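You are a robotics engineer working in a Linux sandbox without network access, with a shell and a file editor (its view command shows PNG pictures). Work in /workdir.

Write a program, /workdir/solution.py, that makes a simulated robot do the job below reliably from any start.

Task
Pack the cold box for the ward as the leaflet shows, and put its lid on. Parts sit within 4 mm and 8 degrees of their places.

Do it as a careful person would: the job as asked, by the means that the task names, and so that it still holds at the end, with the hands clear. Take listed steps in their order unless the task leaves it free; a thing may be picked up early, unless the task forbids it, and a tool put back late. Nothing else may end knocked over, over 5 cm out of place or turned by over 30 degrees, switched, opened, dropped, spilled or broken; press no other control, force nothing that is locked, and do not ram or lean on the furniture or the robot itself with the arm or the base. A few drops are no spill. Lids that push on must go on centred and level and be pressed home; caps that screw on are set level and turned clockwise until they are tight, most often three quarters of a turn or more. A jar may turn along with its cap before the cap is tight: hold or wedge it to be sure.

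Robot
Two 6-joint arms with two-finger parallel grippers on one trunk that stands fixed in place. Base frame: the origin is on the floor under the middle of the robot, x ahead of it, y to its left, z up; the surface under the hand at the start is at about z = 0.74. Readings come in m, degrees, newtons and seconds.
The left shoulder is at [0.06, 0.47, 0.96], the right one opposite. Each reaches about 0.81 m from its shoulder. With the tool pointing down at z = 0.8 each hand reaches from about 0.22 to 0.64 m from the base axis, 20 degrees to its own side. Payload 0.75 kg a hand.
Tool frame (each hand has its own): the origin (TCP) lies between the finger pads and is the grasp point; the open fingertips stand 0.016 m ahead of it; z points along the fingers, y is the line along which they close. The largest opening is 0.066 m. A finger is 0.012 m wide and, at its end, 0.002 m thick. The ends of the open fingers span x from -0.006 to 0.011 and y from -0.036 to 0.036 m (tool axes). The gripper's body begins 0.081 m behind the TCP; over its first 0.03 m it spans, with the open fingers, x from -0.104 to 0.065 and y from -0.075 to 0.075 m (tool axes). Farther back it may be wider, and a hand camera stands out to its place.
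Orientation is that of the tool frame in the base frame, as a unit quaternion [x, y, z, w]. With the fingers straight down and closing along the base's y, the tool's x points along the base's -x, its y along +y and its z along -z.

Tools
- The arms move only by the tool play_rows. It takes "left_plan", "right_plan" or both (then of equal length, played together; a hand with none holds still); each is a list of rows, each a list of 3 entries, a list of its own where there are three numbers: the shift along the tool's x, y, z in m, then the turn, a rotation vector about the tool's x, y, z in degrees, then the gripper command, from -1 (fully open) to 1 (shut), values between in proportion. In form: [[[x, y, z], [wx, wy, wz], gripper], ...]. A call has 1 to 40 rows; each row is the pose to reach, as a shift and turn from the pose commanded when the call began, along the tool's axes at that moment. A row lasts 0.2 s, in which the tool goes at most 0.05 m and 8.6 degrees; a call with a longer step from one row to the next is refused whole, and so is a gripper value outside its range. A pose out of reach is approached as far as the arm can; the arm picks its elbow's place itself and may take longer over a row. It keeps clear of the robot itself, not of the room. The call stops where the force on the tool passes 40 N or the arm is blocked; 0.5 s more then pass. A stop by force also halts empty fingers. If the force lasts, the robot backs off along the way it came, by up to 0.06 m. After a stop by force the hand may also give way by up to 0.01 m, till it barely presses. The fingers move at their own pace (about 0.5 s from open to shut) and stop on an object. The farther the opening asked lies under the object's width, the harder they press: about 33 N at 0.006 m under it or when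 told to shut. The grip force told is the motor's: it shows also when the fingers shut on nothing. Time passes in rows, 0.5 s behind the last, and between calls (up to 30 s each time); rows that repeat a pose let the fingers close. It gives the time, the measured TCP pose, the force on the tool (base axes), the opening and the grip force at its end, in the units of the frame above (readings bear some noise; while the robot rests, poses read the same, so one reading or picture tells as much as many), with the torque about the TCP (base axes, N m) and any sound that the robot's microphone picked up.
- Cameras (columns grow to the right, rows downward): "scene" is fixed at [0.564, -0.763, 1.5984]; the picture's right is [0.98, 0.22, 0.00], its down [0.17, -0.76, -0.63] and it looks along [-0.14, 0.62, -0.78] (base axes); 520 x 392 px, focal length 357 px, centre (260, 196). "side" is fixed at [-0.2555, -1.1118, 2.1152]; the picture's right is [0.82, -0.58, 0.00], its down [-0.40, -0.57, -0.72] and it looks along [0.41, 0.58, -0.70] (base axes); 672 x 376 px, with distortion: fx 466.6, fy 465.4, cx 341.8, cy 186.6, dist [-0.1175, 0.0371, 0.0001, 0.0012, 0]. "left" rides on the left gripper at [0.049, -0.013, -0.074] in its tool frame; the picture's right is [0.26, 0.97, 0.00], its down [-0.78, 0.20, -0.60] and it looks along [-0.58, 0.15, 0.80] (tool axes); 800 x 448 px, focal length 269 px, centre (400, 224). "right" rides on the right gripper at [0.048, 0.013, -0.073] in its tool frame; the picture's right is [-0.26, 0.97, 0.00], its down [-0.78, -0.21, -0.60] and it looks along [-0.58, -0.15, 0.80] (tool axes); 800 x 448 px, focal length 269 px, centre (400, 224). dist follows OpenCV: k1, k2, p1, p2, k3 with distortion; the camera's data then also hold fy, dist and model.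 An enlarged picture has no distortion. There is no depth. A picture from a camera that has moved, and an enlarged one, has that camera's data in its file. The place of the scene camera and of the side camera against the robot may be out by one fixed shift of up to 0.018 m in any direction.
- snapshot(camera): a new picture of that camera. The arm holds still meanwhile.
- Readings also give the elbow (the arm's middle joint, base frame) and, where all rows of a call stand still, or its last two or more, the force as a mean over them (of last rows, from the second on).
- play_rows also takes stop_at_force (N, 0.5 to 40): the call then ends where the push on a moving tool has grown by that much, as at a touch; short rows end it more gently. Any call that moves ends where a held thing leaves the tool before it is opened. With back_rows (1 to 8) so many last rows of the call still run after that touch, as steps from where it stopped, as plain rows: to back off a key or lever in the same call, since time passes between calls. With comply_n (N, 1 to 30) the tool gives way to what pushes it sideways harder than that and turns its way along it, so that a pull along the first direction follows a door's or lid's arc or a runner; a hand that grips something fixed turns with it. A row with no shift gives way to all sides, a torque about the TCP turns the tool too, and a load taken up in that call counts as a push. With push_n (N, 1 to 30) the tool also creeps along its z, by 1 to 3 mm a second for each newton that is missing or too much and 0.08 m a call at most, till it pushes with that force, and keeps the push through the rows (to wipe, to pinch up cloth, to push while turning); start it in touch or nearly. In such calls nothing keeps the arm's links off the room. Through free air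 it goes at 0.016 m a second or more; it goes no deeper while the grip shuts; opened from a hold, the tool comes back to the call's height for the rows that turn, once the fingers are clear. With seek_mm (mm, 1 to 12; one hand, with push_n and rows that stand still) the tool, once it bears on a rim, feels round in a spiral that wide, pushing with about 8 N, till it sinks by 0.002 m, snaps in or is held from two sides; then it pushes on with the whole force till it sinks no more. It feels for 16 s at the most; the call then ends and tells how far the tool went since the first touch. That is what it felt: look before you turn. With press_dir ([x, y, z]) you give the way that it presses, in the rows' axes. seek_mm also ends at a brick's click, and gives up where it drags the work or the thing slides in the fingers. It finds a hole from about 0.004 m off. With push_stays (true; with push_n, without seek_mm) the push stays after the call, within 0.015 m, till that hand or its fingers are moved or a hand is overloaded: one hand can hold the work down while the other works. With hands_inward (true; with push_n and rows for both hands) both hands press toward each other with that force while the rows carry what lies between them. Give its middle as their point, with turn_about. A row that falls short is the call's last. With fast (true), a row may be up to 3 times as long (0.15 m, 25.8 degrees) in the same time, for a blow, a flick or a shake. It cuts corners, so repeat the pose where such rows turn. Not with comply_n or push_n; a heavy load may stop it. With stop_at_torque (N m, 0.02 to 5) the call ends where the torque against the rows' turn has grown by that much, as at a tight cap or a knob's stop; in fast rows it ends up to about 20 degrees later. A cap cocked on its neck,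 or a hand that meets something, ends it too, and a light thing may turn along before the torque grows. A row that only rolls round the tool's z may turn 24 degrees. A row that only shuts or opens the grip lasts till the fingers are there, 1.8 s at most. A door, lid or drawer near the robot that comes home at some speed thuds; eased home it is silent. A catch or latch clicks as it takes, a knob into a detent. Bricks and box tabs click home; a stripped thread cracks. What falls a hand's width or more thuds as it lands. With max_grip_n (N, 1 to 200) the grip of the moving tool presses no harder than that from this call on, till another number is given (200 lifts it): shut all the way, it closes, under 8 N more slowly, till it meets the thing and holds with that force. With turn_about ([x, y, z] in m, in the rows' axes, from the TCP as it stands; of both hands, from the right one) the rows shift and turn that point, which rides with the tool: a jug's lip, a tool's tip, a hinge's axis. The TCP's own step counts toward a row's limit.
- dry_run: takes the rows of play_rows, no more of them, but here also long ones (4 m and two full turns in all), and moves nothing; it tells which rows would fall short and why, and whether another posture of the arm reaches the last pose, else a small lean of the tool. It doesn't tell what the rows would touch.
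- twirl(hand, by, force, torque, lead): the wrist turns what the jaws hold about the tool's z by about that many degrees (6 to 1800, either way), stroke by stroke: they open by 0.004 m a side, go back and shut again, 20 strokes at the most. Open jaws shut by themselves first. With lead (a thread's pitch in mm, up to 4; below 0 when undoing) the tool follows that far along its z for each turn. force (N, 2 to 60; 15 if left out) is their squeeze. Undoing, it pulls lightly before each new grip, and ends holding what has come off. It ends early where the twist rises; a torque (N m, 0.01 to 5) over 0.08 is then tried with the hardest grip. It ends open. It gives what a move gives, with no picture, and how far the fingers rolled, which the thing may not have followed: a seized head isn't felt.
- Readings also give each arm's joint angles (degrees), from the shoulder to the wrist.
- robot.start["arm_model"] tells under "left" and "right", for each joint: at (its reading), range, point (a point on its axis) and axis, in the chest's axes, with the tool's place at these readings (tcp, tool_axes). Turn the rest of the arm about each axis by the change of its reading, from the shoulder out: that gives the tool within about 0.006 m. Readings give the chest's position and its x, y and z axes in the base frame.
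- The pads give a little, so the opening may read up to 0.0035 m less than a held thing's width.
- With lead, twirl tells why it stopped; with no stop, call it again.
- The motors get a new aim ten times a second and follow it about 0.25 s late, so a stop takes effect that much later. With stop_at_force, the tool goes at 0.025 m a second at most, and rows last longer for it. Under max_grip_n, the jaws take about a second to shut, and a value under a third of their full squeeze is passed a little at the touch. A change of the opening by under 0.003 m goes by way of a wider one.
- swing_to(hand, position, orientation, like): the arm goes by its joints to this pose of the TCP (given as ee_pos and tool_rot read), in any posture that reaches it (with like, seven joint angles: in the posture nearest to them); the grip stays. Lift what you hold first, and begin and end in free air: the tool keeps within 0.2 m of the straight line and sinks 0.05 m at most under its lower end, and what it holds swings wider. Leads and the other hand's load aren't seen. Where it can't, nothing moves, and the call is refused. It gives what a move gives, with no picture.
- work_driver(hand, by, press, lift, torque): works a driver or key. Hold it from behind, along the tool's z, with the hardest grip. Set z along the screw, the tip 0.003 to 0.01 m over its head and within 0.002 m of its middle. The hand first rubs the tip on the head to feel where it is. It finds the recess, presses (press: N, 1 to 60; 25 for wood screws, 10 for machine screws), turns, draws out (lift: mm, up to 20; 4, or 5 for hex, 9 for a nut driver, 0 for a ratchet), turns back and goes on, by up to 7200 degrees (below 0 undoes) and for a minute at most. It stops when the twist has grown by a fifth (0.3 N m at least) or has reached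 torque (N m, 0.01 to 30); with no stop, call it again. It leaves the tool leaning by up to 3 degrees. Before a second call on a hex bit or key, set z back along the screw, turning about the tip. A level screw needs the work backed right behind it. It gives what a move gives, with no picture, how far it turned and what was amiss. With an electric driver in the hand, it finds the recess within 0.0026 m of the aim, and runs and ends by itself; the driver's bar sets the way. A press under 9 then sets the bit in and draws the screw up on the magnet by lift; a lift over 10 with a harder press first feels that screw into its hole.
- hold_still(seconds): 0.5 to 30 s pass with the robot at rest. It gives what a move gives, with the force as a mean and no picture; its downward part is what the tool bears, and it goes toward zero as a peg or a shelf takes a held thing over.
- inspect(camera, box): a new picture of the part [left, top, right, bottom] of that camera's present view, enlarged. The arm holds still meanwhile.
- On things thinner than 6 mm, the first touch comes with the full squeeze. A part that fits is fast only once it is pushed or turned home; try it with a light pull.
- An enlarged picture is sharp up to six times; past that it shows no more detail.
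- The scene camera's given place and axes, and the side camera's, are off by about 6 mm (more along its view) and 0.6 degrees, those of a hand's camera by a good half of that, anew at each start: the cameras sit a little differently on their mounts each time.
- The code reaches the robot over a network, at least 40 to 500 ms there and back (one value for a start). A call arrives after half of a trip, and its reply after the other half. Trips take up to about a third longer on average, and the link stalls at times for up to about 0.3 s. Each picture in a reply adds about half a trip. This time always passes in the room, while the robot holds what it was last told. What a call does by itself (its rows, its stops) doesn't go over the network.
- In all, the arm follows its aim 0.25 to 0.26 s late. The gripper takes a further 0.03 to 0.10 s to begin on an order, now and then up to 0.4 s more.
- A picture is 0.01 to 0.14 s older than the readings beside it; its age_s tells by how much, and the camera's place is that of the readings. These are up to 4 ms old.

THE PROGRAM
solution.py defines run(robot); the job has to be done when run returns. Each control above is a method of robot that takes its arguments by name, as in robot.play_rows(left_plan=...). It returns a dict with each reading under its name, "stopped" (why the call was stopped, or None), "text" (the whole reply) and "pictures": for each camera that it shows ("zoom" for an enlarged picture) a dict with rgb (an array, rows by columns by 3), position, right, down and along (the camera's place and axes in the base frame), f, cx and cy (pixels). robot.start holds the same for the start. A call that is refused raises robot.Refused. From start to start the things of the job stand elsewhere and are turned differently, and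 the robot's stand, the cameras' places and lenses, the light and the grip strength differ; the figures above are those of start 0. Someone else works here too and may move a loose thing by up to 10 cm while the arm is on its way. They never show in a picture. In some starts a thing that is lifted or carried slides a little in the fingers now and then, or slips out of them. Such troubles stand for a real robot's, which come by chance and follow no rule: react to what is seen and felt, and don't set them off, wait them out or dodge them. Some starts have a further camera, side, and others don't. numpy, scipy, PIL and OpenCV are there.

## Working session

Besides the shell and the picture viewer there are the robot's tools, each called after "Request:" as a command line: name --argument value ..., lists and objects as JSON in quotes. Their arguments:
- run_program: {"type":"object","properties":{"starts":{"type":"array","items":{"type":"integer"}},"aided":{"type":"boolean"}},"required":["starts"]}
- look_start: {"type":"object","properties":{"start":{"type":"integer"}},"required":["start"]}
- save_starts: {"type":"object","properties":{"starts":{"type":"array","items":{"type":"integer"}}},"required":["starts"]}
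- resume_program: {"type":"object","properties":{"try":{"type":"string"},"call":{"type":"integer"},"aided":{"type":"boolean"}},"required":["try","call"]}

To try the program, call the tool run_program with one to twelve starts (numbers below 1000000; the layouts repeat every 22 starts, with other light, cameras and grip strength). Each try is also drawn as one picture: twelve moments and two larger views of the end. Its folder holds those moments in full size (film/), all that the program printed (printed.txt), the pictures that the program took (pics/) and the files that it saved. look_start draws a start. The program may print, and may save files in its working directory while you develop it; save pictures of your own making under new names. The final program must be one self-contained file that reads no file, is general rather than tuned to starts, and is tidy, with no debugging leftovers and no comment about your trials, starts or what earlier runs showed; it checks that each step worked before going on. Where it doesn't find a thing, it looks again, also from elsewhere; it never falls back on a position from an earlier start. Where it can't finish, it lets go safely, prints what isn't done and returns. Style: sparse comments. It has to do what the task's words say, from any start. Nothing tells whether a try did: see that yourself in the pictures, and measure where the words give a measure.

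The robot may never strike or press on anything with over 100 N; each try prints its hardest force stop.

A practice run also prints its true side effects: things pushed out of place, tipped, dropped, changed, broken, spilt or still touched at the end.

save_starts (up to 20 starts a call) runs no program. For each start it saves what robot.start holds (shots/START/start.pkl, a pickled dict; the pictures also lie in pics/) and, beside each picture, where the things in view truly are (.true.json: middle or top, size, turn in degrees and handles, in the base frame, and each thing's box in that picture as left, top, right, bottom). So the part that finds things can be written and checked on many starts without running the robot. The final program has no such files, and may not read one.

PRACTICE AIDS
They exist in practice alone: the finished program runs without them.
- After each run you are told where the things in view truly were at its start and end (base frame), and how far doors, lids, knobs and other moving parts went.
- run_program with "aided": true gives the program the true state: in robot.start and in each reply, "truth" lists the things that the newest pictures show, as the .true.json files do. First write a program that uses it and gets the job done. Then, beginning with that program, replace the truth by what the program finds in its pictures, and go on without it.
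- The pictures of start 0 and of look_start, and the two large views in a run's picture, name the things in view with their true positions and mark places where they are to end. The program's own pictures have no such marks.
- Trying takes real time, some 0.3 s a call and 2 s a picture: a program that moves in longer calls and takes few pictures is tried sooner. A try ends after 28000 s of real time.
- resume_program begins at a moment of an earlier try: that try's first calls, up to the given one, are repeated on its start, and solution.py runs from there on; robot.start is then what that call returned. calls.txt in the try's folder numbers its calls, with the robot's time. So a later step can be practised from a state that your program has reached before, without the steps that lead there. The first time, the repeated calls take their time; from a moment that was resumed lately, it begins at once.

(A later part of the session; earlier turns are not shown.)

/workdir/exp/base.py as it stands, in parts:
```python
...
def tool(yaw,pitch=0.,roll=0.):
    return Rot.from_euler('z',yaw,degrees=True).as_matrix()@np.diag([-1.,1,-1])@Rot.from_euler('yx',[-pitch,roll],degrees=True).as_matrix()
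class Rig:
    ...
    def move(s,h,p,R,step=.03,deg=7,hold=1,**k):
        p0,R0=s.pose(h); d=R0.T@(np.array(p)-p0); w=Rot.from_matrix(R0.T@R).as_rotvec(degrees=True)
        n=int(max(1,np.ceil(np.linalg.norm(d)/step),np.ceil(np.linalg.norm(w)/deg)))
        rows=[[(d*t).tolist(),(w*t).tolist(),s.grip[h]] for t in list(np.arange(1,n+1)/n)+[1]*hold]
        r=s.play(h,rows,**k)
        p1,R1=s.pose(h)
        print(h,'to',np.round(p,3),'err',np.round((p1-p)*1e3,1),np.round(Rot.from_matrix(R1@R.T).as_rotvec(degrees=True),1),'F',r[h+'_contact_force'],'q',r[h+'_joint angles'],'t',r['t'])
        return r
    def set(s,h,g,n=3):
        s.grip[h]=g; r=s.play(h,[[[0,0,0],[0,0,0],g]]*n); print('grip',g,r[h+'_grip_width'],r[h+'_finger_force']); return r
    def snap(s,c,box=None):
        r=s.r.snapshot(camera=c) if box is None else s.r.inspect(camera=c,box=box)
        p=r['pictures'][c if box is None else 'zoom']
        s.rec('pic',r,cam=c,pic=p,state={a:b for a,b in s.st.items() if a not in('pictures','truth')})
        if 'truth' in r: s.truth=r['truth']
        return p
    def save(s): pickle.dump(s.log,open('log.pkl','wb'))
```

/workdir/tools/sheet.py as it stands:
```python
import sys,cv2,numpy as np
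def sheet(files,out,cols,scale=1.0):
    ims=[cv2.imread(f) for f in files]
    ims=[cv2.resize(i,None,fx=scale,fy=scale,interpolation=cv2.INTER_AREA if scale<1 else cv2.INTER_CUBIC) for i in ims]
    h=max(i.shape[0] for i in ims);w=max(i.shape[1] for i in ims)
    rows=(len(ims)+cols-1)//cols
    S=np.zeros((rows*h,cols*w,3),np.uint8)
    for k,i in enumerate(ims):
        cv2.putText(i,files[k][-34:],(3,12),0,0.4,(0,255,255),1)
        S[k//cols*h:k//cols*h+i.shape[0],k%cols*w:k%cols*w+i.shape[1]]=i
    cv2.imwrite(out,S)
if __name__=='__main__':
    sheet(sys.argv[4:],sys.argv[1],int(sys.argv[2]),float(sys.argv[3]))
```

View /workdir/view/a.png

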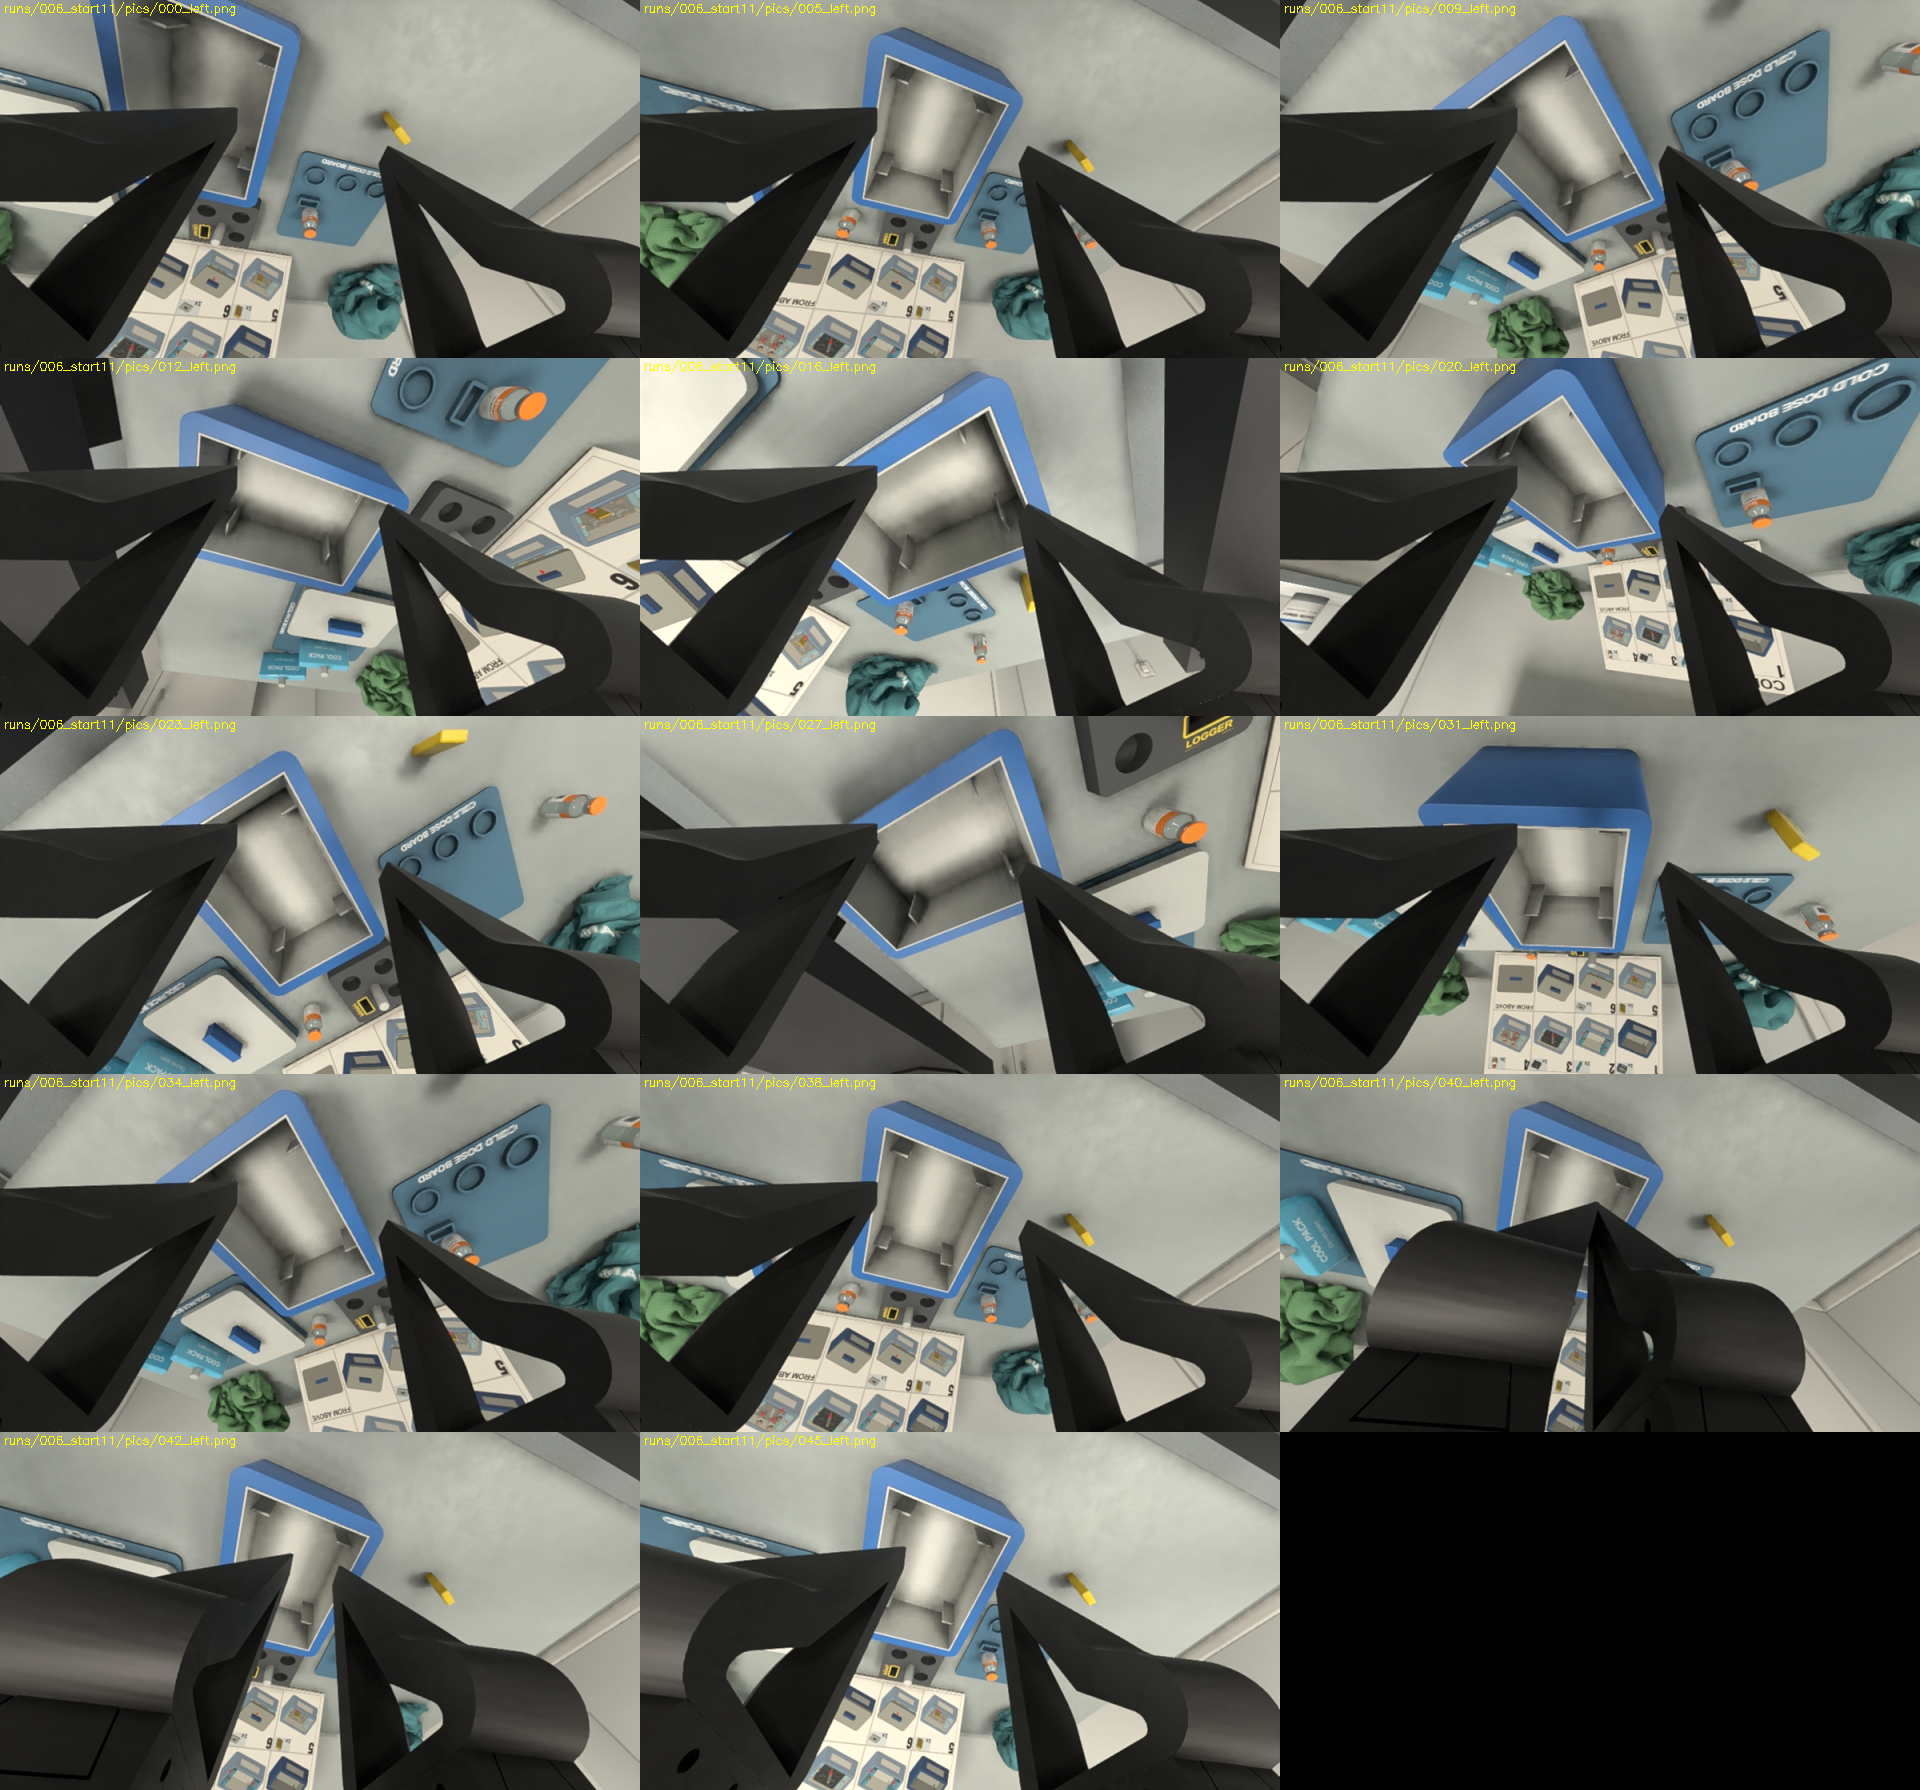

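```bash
cd /workdir; cat > exp/e2.py <<'E'
def px(p,X):
    d=np.array(X)-p['position']; return np.array([p['cx']+p['f']*(d@p['right'])/(d@p['along']),p['cy']+p['f']*(d@p['down'])/(d@p['along'])])
def zoom(g,c,X,r):
    p=g.snap(c); u=px(p,X); H,W=p['rgb'].shape[:2]
    hh=max(p['f']*r/((np.array(X)-p['position'])@p['along']),H/12); ww=hh*W/H
    hh=min(hh,H/2); ww=min(ww,W/2)
    u=np.clip(u,[ww,hh],[W-ww,H-hh])
    return g.snap(c,[int(u[0]-ww),int(u[1]-hh),int(u[0]+ww),int(u[1]+hh)])
def look(g,h,X,yaw,pitch,dist,ang,r):
    R=tool(yaw,pitch); a=np.radians(ang)
    cam=np.array([.049,0,-.074]); p=np.array(X)-R@(cam+dist*np.array([-np.sin(a),0,np.cos(a)]))
    g.move(h,p,R); zoom(g,h,X,r)
def run(robot):
    g=Rig(robot)
    g.move('left',[0.3,0.45,1.1],tool(0)); g.move('right',[0.3,-0.45,1.1],tool(0))
    I=[0.568,0.265,0.782]; V=[0.476,0.387,0.769]; L=[0.425,0.385,0.77]; P=[0.384,-0.458,0.777]; D=[0.53,-0.219,0.769]; B=[0.487,0.003,0.79]
    for X,r in((I,.09),(V,.05),(L,.05),(P,.08),(D,.14),(B,.15)): zoom(g,'scene',X,r)
    for yaw,pitch in((-20,0),(-90,0),(40,0),(-20,30)): look(g,'left',I,yaw,pitch,.22,18,.1)
    for yaw,pitch in((60,0),(-70,30)): look(g,'left',L,yaw,pitch,.18,22,.06)
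    look(g,'left',V,0,45,.2,22,.06)
    g.move('left',[0.3,0.45,1.0],tool(0))
    for yaw,pitch in((0,0),(70,0),(-20,40)): look(g,'right',P,yaw,pitch,.2,18,.09)
    for yaw,pitch in((20,0),(90,0),(20,40)): look(g,'right',D,yaw,pitch,.26,18,.14)
    g.move('right',[0.36,-0.13,1.0],tool(90,45))
    for yaw in (0,-90,180-1):
        g.move('left',[0.3,0.13,.95],tool(yaw if yaw<100 else -170,0)); g.snap('right'); zoom(g,'scene',[.3,.13,1.0],.15)
    g.save()
E
cat exp/base.py exp/e2.py > solution.py
```

```text
(no output)
```

Request:
run_program --starts '[8]' --aided true

```text
start 8: the program ran to its end; ended at 66 s after 67 calls; force stops 0; side effects: none; picture: runs/007_start8/film.png
truly, at the start (base frame, m): cold box middle [0.487, 0.003, 0.79], turned 87.0 degrees; vial insert middle [0.568, 0.265, 0.782], turned -90.0 degrees; insulin vial middle [0.476, 0.387, 0.769], turned -140.0 degrees; insulin vial middle [0.604, 0.114, 0.769], turned 18.0 degrees; insulin vial middle [0.64, 0.406, 0.769], turned -139.0 degrees; temperature logger middle [0.425, 0.385, 0.77], turned 14.0 degrees; cool pack middle [0.369, -0.14, 0.777], turned -176.0 degrees; cool pack middle [0.384, -0.458, 0.777], turned -21.0 degrees; cold box lid middle [0.53, -0.219, 0.769], turned 0.0 degrees; cold dose board middle [0.525, 0.235, 0.749], turned -90.0 degrees; cool pack board middle [0.525, -0.275, 0.743], turned -90.0 degrees
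truly, at the end (base frame, m): cold box middle [0.487, 0.003, 0.79], turned 87.0 degrees; vial insert middle [0.568, 0.265, 0.782], turned -90.0 degrees; insulin vial middle [0.476, 0.387, 0.769], turned -140.0 degrees; insulin vial middle [0.604, 0.114, 0.769], turned 18.0 degrees; insulin vial middle [0.64, 0.406, 0.769], turned -139.0 degrees; temperature logger middle [0.425, 0.385, 0.77], turned 14.0 degrees; cool pack middle [0.369, -0.14, 0.777], turned -176.0 degrees; cool pack middle [0.384, -0.458, 0.777], turned -21.0 degrees; cold box lid middle [0.53, -0.219, 0.769], turned 0.0 degrees; cold dose board middle [0.525, 0.235, 0.749], turned -90.0 degrees; cool pack board middle [0.525, -0.275, 0.743], turned -90.0 degrees
left to [0.55  0.271 0.917] err [-0.4  4.2 -0. ] [0.4 0.5 0.4] F [-8.9, 4.1, -1.7] q [21.7, 38.1, 0.0, 60.0, -0.2, 82.5, 2.1] t 11.1
left to [0.568 0.284 0.917] err [-1.  -4.6 -0.4] [-0.1 -0.2 -0.2] F [-10.1, 3.3, -0.9] q [20.6, 41.1, 0.0, 54.8, -0.1, 83.9, -69.6] t 14.4
left to [0.553 0.253 0.917] err [ 1.7  2.1 -5.3] [ 0.1  0.3 -0.7] F [6.7, -2.4, -0.3] q [23.5, 41.3, 0.0, 55.3, 0.0, 83.7, 62.8] t 19.3
left to [0.489 0.294 0.89 ] err [-1.1 -2.4 -0.7] [0.2 0.3 0.6] F [6.1, -2.6, -1.2] q [23.6, 12.6, 0.0, 113.7, -5.3, 24.4, 8.4] t 22.4
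left to [0.416 0.369 0.863] err [-0.5  1.2  4.5] [-0.6 -0.8 -0.8] F [-5.1, 0.4, -0.5] q [15.5, 12.1, 0.0, 113.2, 0.5, 53.7, 74.4] t 25.9
left to [0.404 0.444 0.841] err [ 0.5 -3.1  1.5] [-0.2 -0.   0.6] F [-3.6, -1.5, 1.4] q [-11.8, 11.7, 0.0, 127.3, 44.2, 45.4, -114.2] t 30.9
left to [0.379 0.387 0.829] err [ 8.4 18.4  0.2] [  1.6   3.5 -16. ] F [4.9, 0.4, -2.3] q [8.8, 4.3, 0.0, 152.1, 167.2, 17.9, -174.0] t 33.6
left to [0.3  0.45 1.  ] err [  71.3  -38.7 -152.5] [ -3.9 -36.  -13.5] F [1.6, 1.1, -3.2] q [9.3, -3.7, 0.0, 151.6, 150.3, 4.4, -154.4] t 34.8
right to [ 0.371 -0.458  0.893] err [2.4 2.7 2.8] [ 0.5 -0.8  0. ] F [0.5, 1.3, 3.2] q [2.4, 0.1, 0.0, 123.1, 0.6, 56.0, 2.0] t 37.2
right to [ 0.38  -0.47   0.893] err [-3.  -0.7 -2.7] [-0.1  0.6 -0.2] F [-5.3, 1.0, -0.2] q [0.0, 2.0, 0.0, 121.9, -0.2, 56.7, -69.8] t 40.5
right to [ 0.305 -0.429  0.858] err [ 5.  -2.1  3.2] [ 0.1 -0.4 -0. ] F [1.4, -1.7, 1.9] q [32.7, -13.1, 0.0, 160.4, -81.0, 31.3, 124.6] t 44.4
right to [ 0.501 -0.23   0.942] err [-5.8 -1.4 -7.5] [-1.   0.4 -0.2] F [-8.0, -4.1, -1.1] q [29.0, 30.5, 0.0, 69.8, -0.7, 80.5, 9.3] t 47.5
right to [ 0.53  -0.25   0.942] err [-0.2  2.8 -0.3] [0.2 0.5 0.4] F [-8.6, -3.7, -1.9] q [25.2, 35.5, 0.0, 59.9, 0.4, 85.0, -65.3] t 50.8
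right to [ 0.403 -0.265  0.882] err [ 4.5 -2.4 -1.8] [-0.  -0.4 -0.2] F [4.7, 1.9, -1.3] q [35.2, 3.3, 0.0, 135.0, -76.4, 10.4, 87.9] t 54.5
right to [ 0.36 -0.13  1.  ] err [-1.6 -3.4  0.1] [-0.1 -0.1 -0.5] F [-4.4, -3.5, -0.8] q [33.4, 3.6, 0.0, 108.7, 49.1, 50.6, -82.8] t 58.1
left to [0.3  0.13 0.95] err [ 5.4 20.3 -4.8] [ 1.3 -4.5 -0.9] F [-2.7, 4.3, -0.9] q [54.6, 10.7, 0.0, 98.7, 175.3, -69.1, -124.8] t 60.9
left to [0.3  0.13 0.95] err [ 3.3 10.3 -3. ] [-0.6 -4.7 45.6] F [-2.6, 4.1, -0.5] q [55.7, 11.8, 0.0, 96.7, 175.4, -70.1, -167.2] t 63.4
left to [0.3  0.13 0.95] err [ 2.7  9.  -3.5] [ -3.8  -3.9 117.4] F [-2.5, 3.9, 0.1] q [55.8, 11.9, 0.0, 96.6, 175.5, -69.9, -175.2] t 65.0
```

```bash
cd /workdir; D=$(ls -d runs/* | tail -1); ls $D/pics/*zoom.png | xargs -n1 basename | tr '\n' ' ';  python3 tools/sheet.py view/a.png 3 0.8 $(ls $D/pics/*zoom.png | sed -n 7,21p)
```

```text
005_zoom.png 007_zoom.png 009_zoom.png 011_zoom.png 013_zoom.png 015_zoom.png 018_zoom.png 022_zoom.png 026_zoom.png 029_zoom.png 033_zoom.png 037_zoom.png 040_zoom.png 045_zoom.png 048_zoom.png 052_zoom.png 055_zoom.png 059_zoom.png 062_zoom.png 068_zoom.png 072_zoom.png 076_zoom.png 
```

View /workdir/view/a.png

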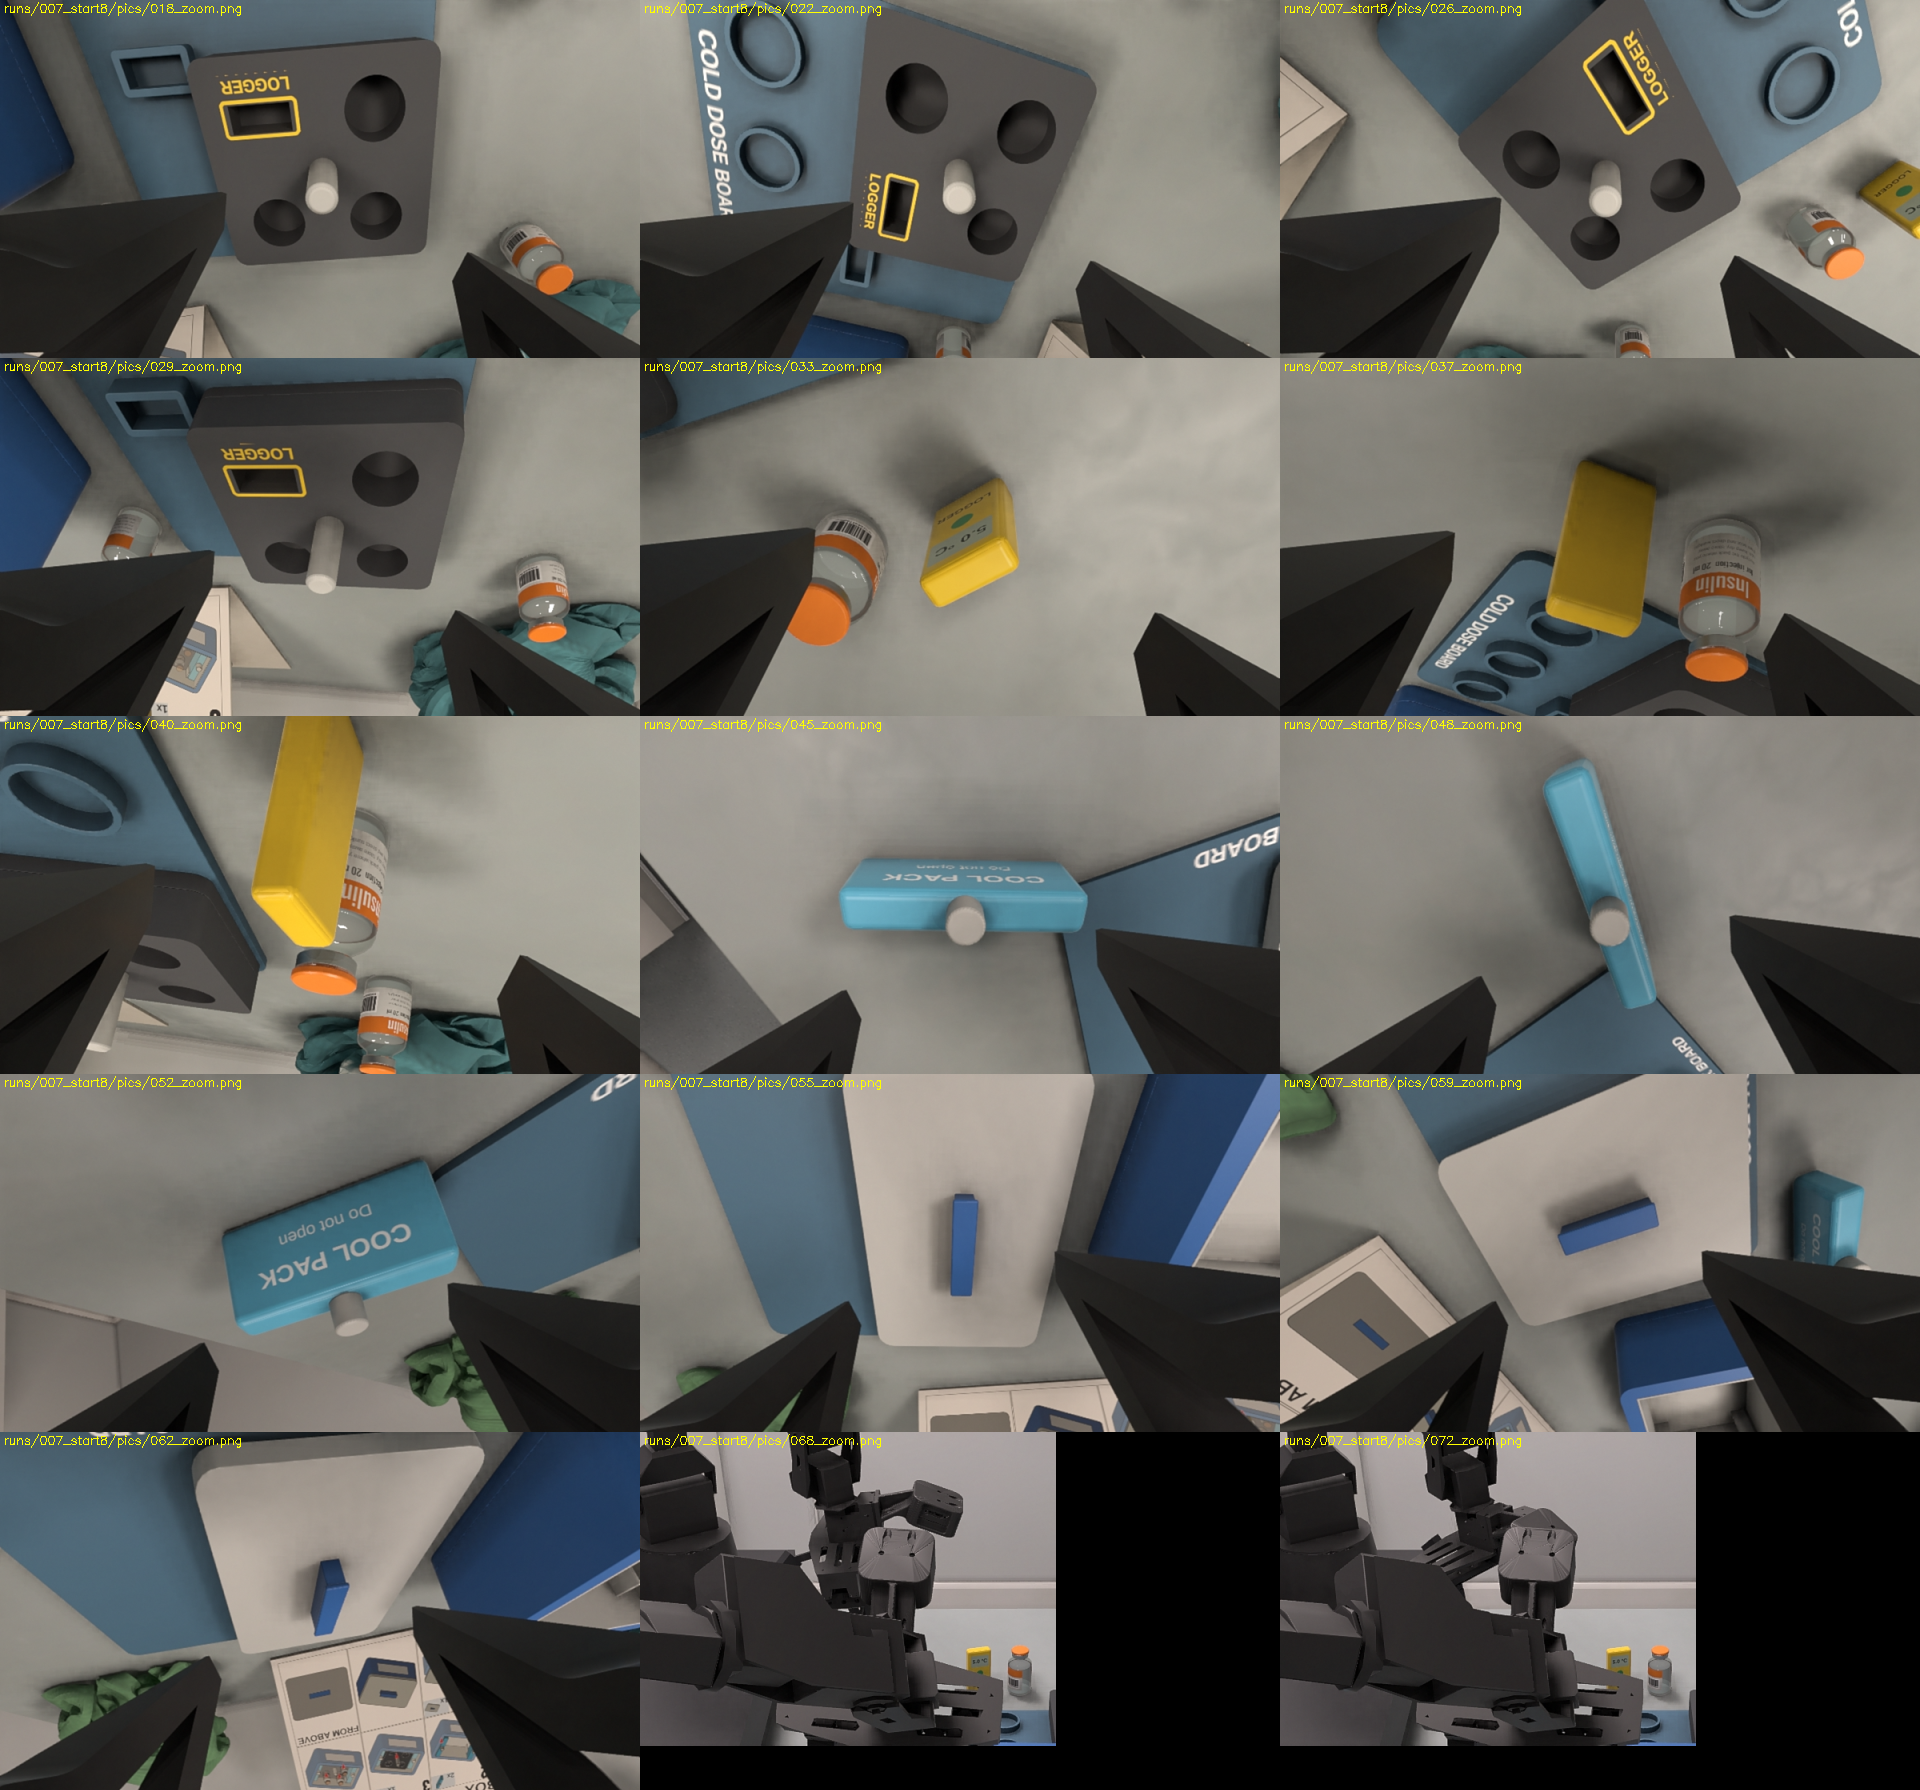

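```bash
cd /workdir; D=runs/007_start8; ls $D/pics/*right.png | tail -3;  python3 tools/sheet.py view/a.png 2 1.1 $(ls $D/pics/*right.png | tail -3) $D/pics/062_zoom.png
```

```text
runs/007_start8/pics/066_right.png
runs/007_start8/pics/070_right.png
runs/007_start8/pics/074_right.png
```

View /workdir/view/a.png

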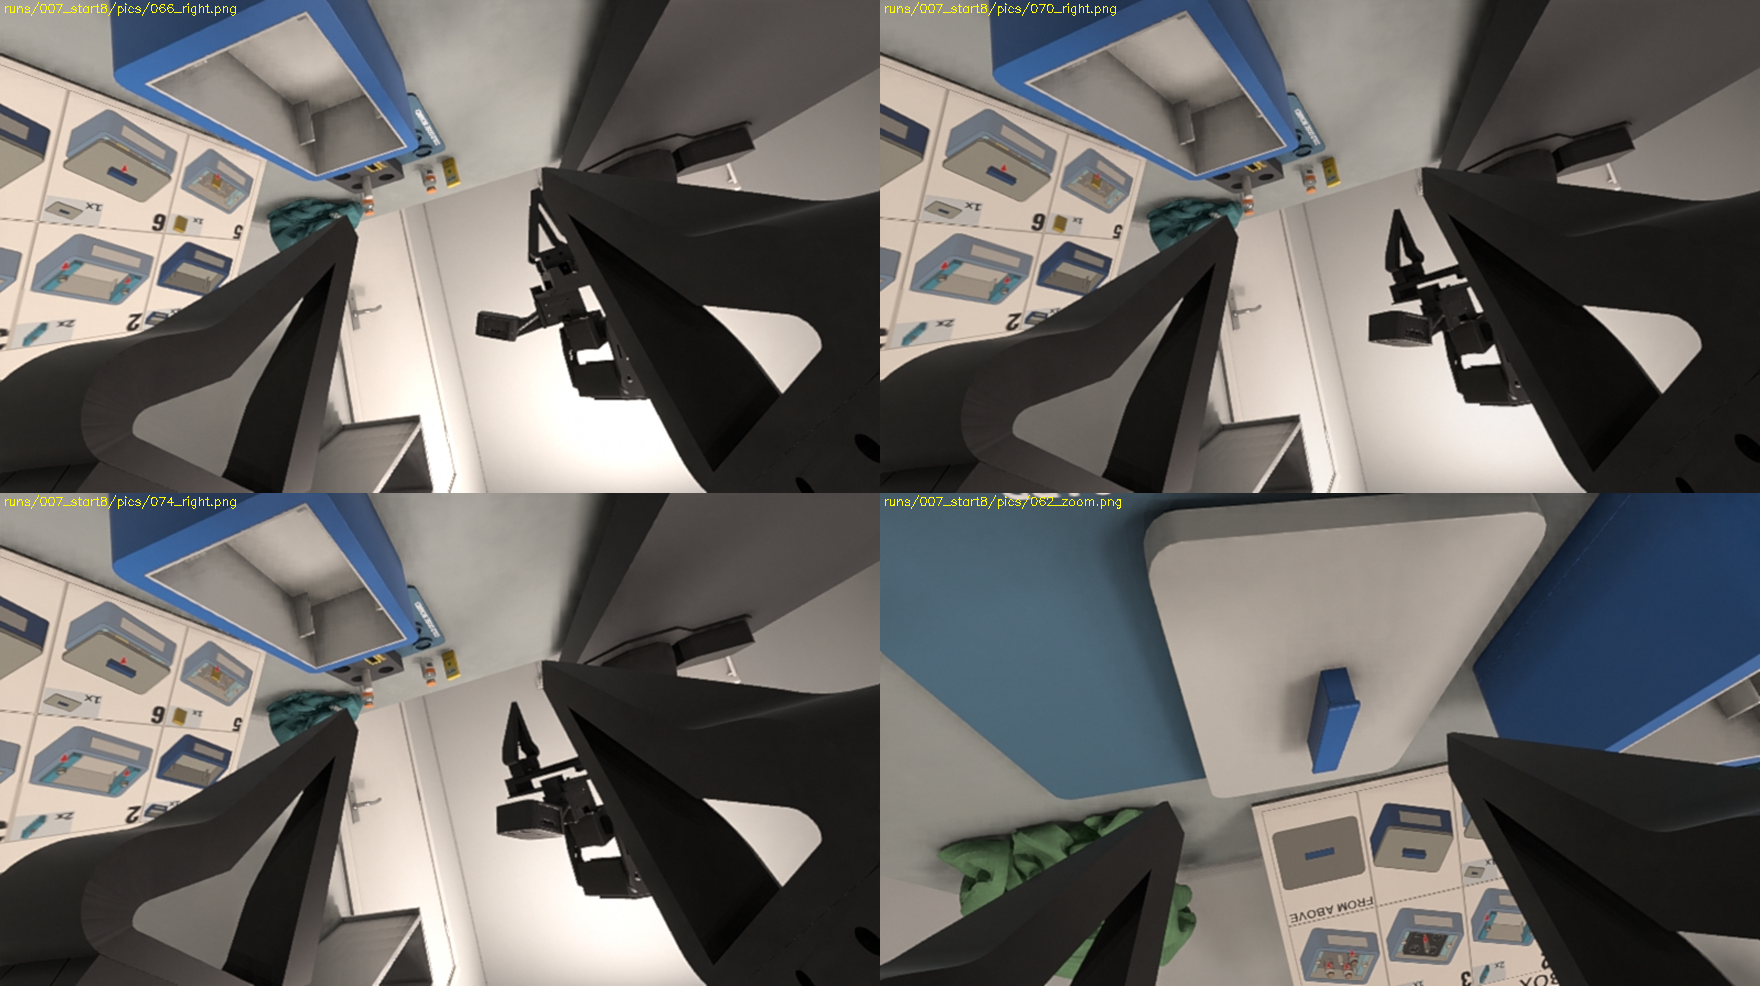

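```bash
cd /workdir; sed -n '1,/^def run/p' exp/e2.py | head -n -1 >> exp/base.py; cat > exp/e3.py <<'E'
def run(robot):
    g=Rig(robot)
    g.move('left',[0.36,0.2,1.0],tool(0)); g.move('right',[0.33,-0.15,1.0],tool(90,20)); g.move('right',[0.36,-0.1,.96],tool(90,75))
    g.set('right',-1)
    for yaw,gr in ((0,-1),(-90,-1),(-90,.4),(0,.4)):
        g.grip['left']=gr
        for i in range(2): g.move('left',[0.36,0.17,.87],tool(yaw,0))
        zoom(g,'right',[.36,.17,.95],.12); zoom(g,'right',[.36,.17,.9],.06)
    g.move('right',[0.33,-0.15,1.0],tool(90,20));g.move('right',[0.3,-0.4,1.0],tool(40,0))
    g.move('left',[0.36,0.17,.95],tool(-78,10)); g.set('left',-.5)
    a=np.radians(12); u=np.array([np.cos(a),np.sin(a),0]); W=np.array([.525,.024,.84])-.098*u
    for dz in (.06,.06): g.move('left',W+[0,0,dz],tool(-78,10))
    g.snap('left')
    g.move('left',W+[0,0,-.015],tool(-78,10),step=.015); g.snap('left')
    g.set('left',1,4); g.snap('left'); print(g.truth[0])
    g.move('left',W+[0,0,.01],tool(-78,10),step=.01); g.snap('scene'); print(g.truth[0])
    g.move('left',W+[-.12,0,.01],tool(-78,10),step=.01); g.snap('scene'); print(g.truth[0])
    g.move('left',W+[-.12,0,-.015],tool(-78,10),step=.01); g.snap('scene'); print(g.truth[0])
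    g.set('left',-.5); g.move('left',W+[-.12,0,.1],tool(-78,10)); g.snap('scene'); print(g.truth[0])
    g.save()
E
cat exp/base.py exp/e3.py > solution.py
```

```text
(no output)
```

Request:
run_program --starts '[17]' --aided true

```text
start 17: the program ran to its end; ended at 49 s after 48 calls; force stops 0; side effects: none; picture: runs/008_start17/film.png
truly, at the start (base frame, m): cold box middle [0.525, 0.024, 0.79], turned -168.0 degrees; vial insert middle [0.506, 0.423, 0.781], turned -127.0 degrees; insulin vial middle [0.315, 0.217, 0.769], turned 19.0 degrees; insulin vial middle [0.546, 0.321, 0.775], turned -54.0 degrees; insulin vial middle [0.593, 0.222, 0.775], turned -59.0 degrees; temperature logger middle [0.409, 0.209, 0.746], turned 108.0 degrees; cool pack middle [0.505, -0.275, 0.783], turned -90.0 degrees; cool pack middle [0.552, -0.407, 0.78], turned 28.0 degrees; cold box lid middle [0.53, -0.169, 0.769], turned 0.0 degrees; cold dose board middle [0.535, 0.305, 0.749], turned -78.0 degrees; cool pack board middle [0.525, -0.225, 0.743], turned -90.0 degrees
truly, at the end (base frame, m): cold box middle [0.398, 0.019, 0.79], turned -167.0 degrees; vial insert middle [0.506, 0.423, 0.781], turned -127.0 degrees; insulin vial middle [0.315, 0.217, 0.769], turned 19.0 degrees; insulin vial middle [0.546, 0.321, 0.775], turned -54.0 degrees; insulin vial middle [0.593, 0.222, 0.775], turned -59.0 degrees; temperature logger middle [0.409, 0.209, 0.746], turned 108.0 degrees; cool pack middle [0.505, -0.275, 0.783], turned -90.0 degrees; cool pack middle [0.552, -0.407, 0.78], turned 28.0 degrees; cold box lid middle [0.53, -0.169, 0.769], turned 0.0 degrees; cool pack board middle [0.525, -0.225, 0.743], turned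 -90.0 degrees; cold dose board middle [0.535, 0.305, 0.749], turned -78.0 degrees
0.36 0.17 0.87] err [ 0.7 -1.2 -1.2] [-0.1 -0.1  0.2] F [-0.4, -0.6, -0.6] q [45.1, 21.3, 0.0, 98.5, 0.0, 60.0, -44.9] t 17.6
left to [0.36 0.17 0.87] err [-0.6 -1.  -1.2] [-0.1  0.1 -0.9] F [2.1, -1.8, 0.3] q [45.1, 21.3, 0.0, 98.5, 0.2, 60.2, 44.0] t 21.3
left to [0.36 0.17 0.87] err [ 0.3 -0.2 -1.1] [ 0.1 -0.1  0.3] F [4.6, -3.4, -0.8] q [45.1, 21.3, 0.0, 98.5, -0.2, 60.2, 45.4] t 22.2
right to [ 0.33 -0.15  1.  ] err [ 0.7 -5.2 -5.5] [-0.   0.4 -0.2] F [-3.0, -3.3, -2.4] q [42.2, 3.3, 0.0, 101.0, 16.7, 63.4, -53.5] t 24.9
right to [ 0.3 -0.4  1. ] err [-1.   4.   0.2] [ 1.  -0.1  0.4] F [4.1, 0.1, 1.6] q [16.5, -19.6, 0.0, 121.6, 0.9, 77.6, -24.2] t 27.4
left to [0.36 0.17 0.95] err [-3.2  0.9 -6.1] [0.9 0.8 0.2] F [-0.6, -0.5, -2.4] q [42.6, 10.8, 0.0, 99.1, 6.3, 63.2, -37.8] t 30.6
grip -0.5 0.0492 0.1
left to [0.429 0.004 0.9  ] err [5.4 2.5 8.9] [-0.4 -0.6  0.1] F [-8.4, 10.2, -1.9] q [49.5, 48.3, 0.0, 43.6, 4.7, 78.7, -29.0] t 34.1
left to [0.429 0.004 0.9  ] err [ 3.4 -0.9  5.9] [-0.4 -0.7  0.2] F [-0.3, 0.2, 2.4] q [50.0, 48.6, 0.0, 43.7, 4.5, 78.2, -28.5] t 35.0
left to [0.429 0.004 0.825] err [ 0.6 -0.2 -0.3] [-0.2 -0.1  0.6] F [0.3, -0.5, 3.3] q [50.1, 52.1, 0.0, 52.5, 5.0, 66.3, -29.1] t 37.1
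grip 1 0.016 30.3
{'name': 'cold box', 'centre': [0.524, 0.024, 0.79], 'size': [0.212, 0.152, 0.1], 'yaw': -168.0, 'tilt': 0, 'foot_top_z': [0.74, 0.84]}
left to [0.429 0.004 0.85 ] err [ -6.1   4.5 -22.1] [ 1.9  2.  -0.2] F [0.0, 0.8, -6.7] q [50.2, 52.4, 0.0, 51.2, 5.3, 70.3, -29.4] t 40.3
{'name': 'cold box', 'centre': [0.516, 0.03, 0.793], 'size': [0.212, 0.152, 0.1], 'yaw': -167.0, 'tilt': 1, 'foot_top_z': [0.74, 0.846]}
left to [0.309 0.004 0.85 ] err [-0.8 -0.8 -5.6] [ 0.5 -0.   0.2] F [5.6, -9.4, -8.6] q [61.0, 36.1, 0.0, 78.7, 3.2, 56.2, -18.6] t 43.6
{'name': 'cold box', 'centre': [0.4, 0.023, 0.804], 'size': [0.212, 0.152, 0.1], 'yaw': -167.0, 'tilt': 4, 'foot_top_z': [0.745, 0.864]}
left to [0.309 0.004 0.825] err [-0.2 -2.5 12.7] [-0.9 -0.8 -0. ] F [2.4, -5.4, -4.3] q [61.1, 36.1, 0.0, 80.4, 3.3, 52.8, -18.9] t 44.8
{'name': 'cold box', 'centre': [0.401, 0.021, 0.799], 'size': [0.212, 0.152, 0.1], 'yaw': -167.0, 'tilt': 4, 'foot_top_z': [0.74, 0.858]}
grip -0.5 0.0492 0.1
left to [0.309 0.004 0.94 ] err [-2.9  0.2 -4. ] [-0.2 -0.3 -0.7] F [0.4, -0.9, -3.0] q [61.1, 29.5, 0.0, 72.0, 3.1, 68.9, -18.7] t 48.6
{'name': 'cold box', 'centre': [0.398, 0.019, 0.79], 'size': [0.212, 0.152, 0.1], 'yaw': -167.0, 'tilt': 0, 'foot_top_z': [0.74, 0.84]}
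```

```bash
cd /workdir; D=$(ls -d runs/* | tail -1); python3 tools/sheet.py view/a.png 2 1.0 $(ls $D/pics/*zoom.png)
```

```text
(no output)
```

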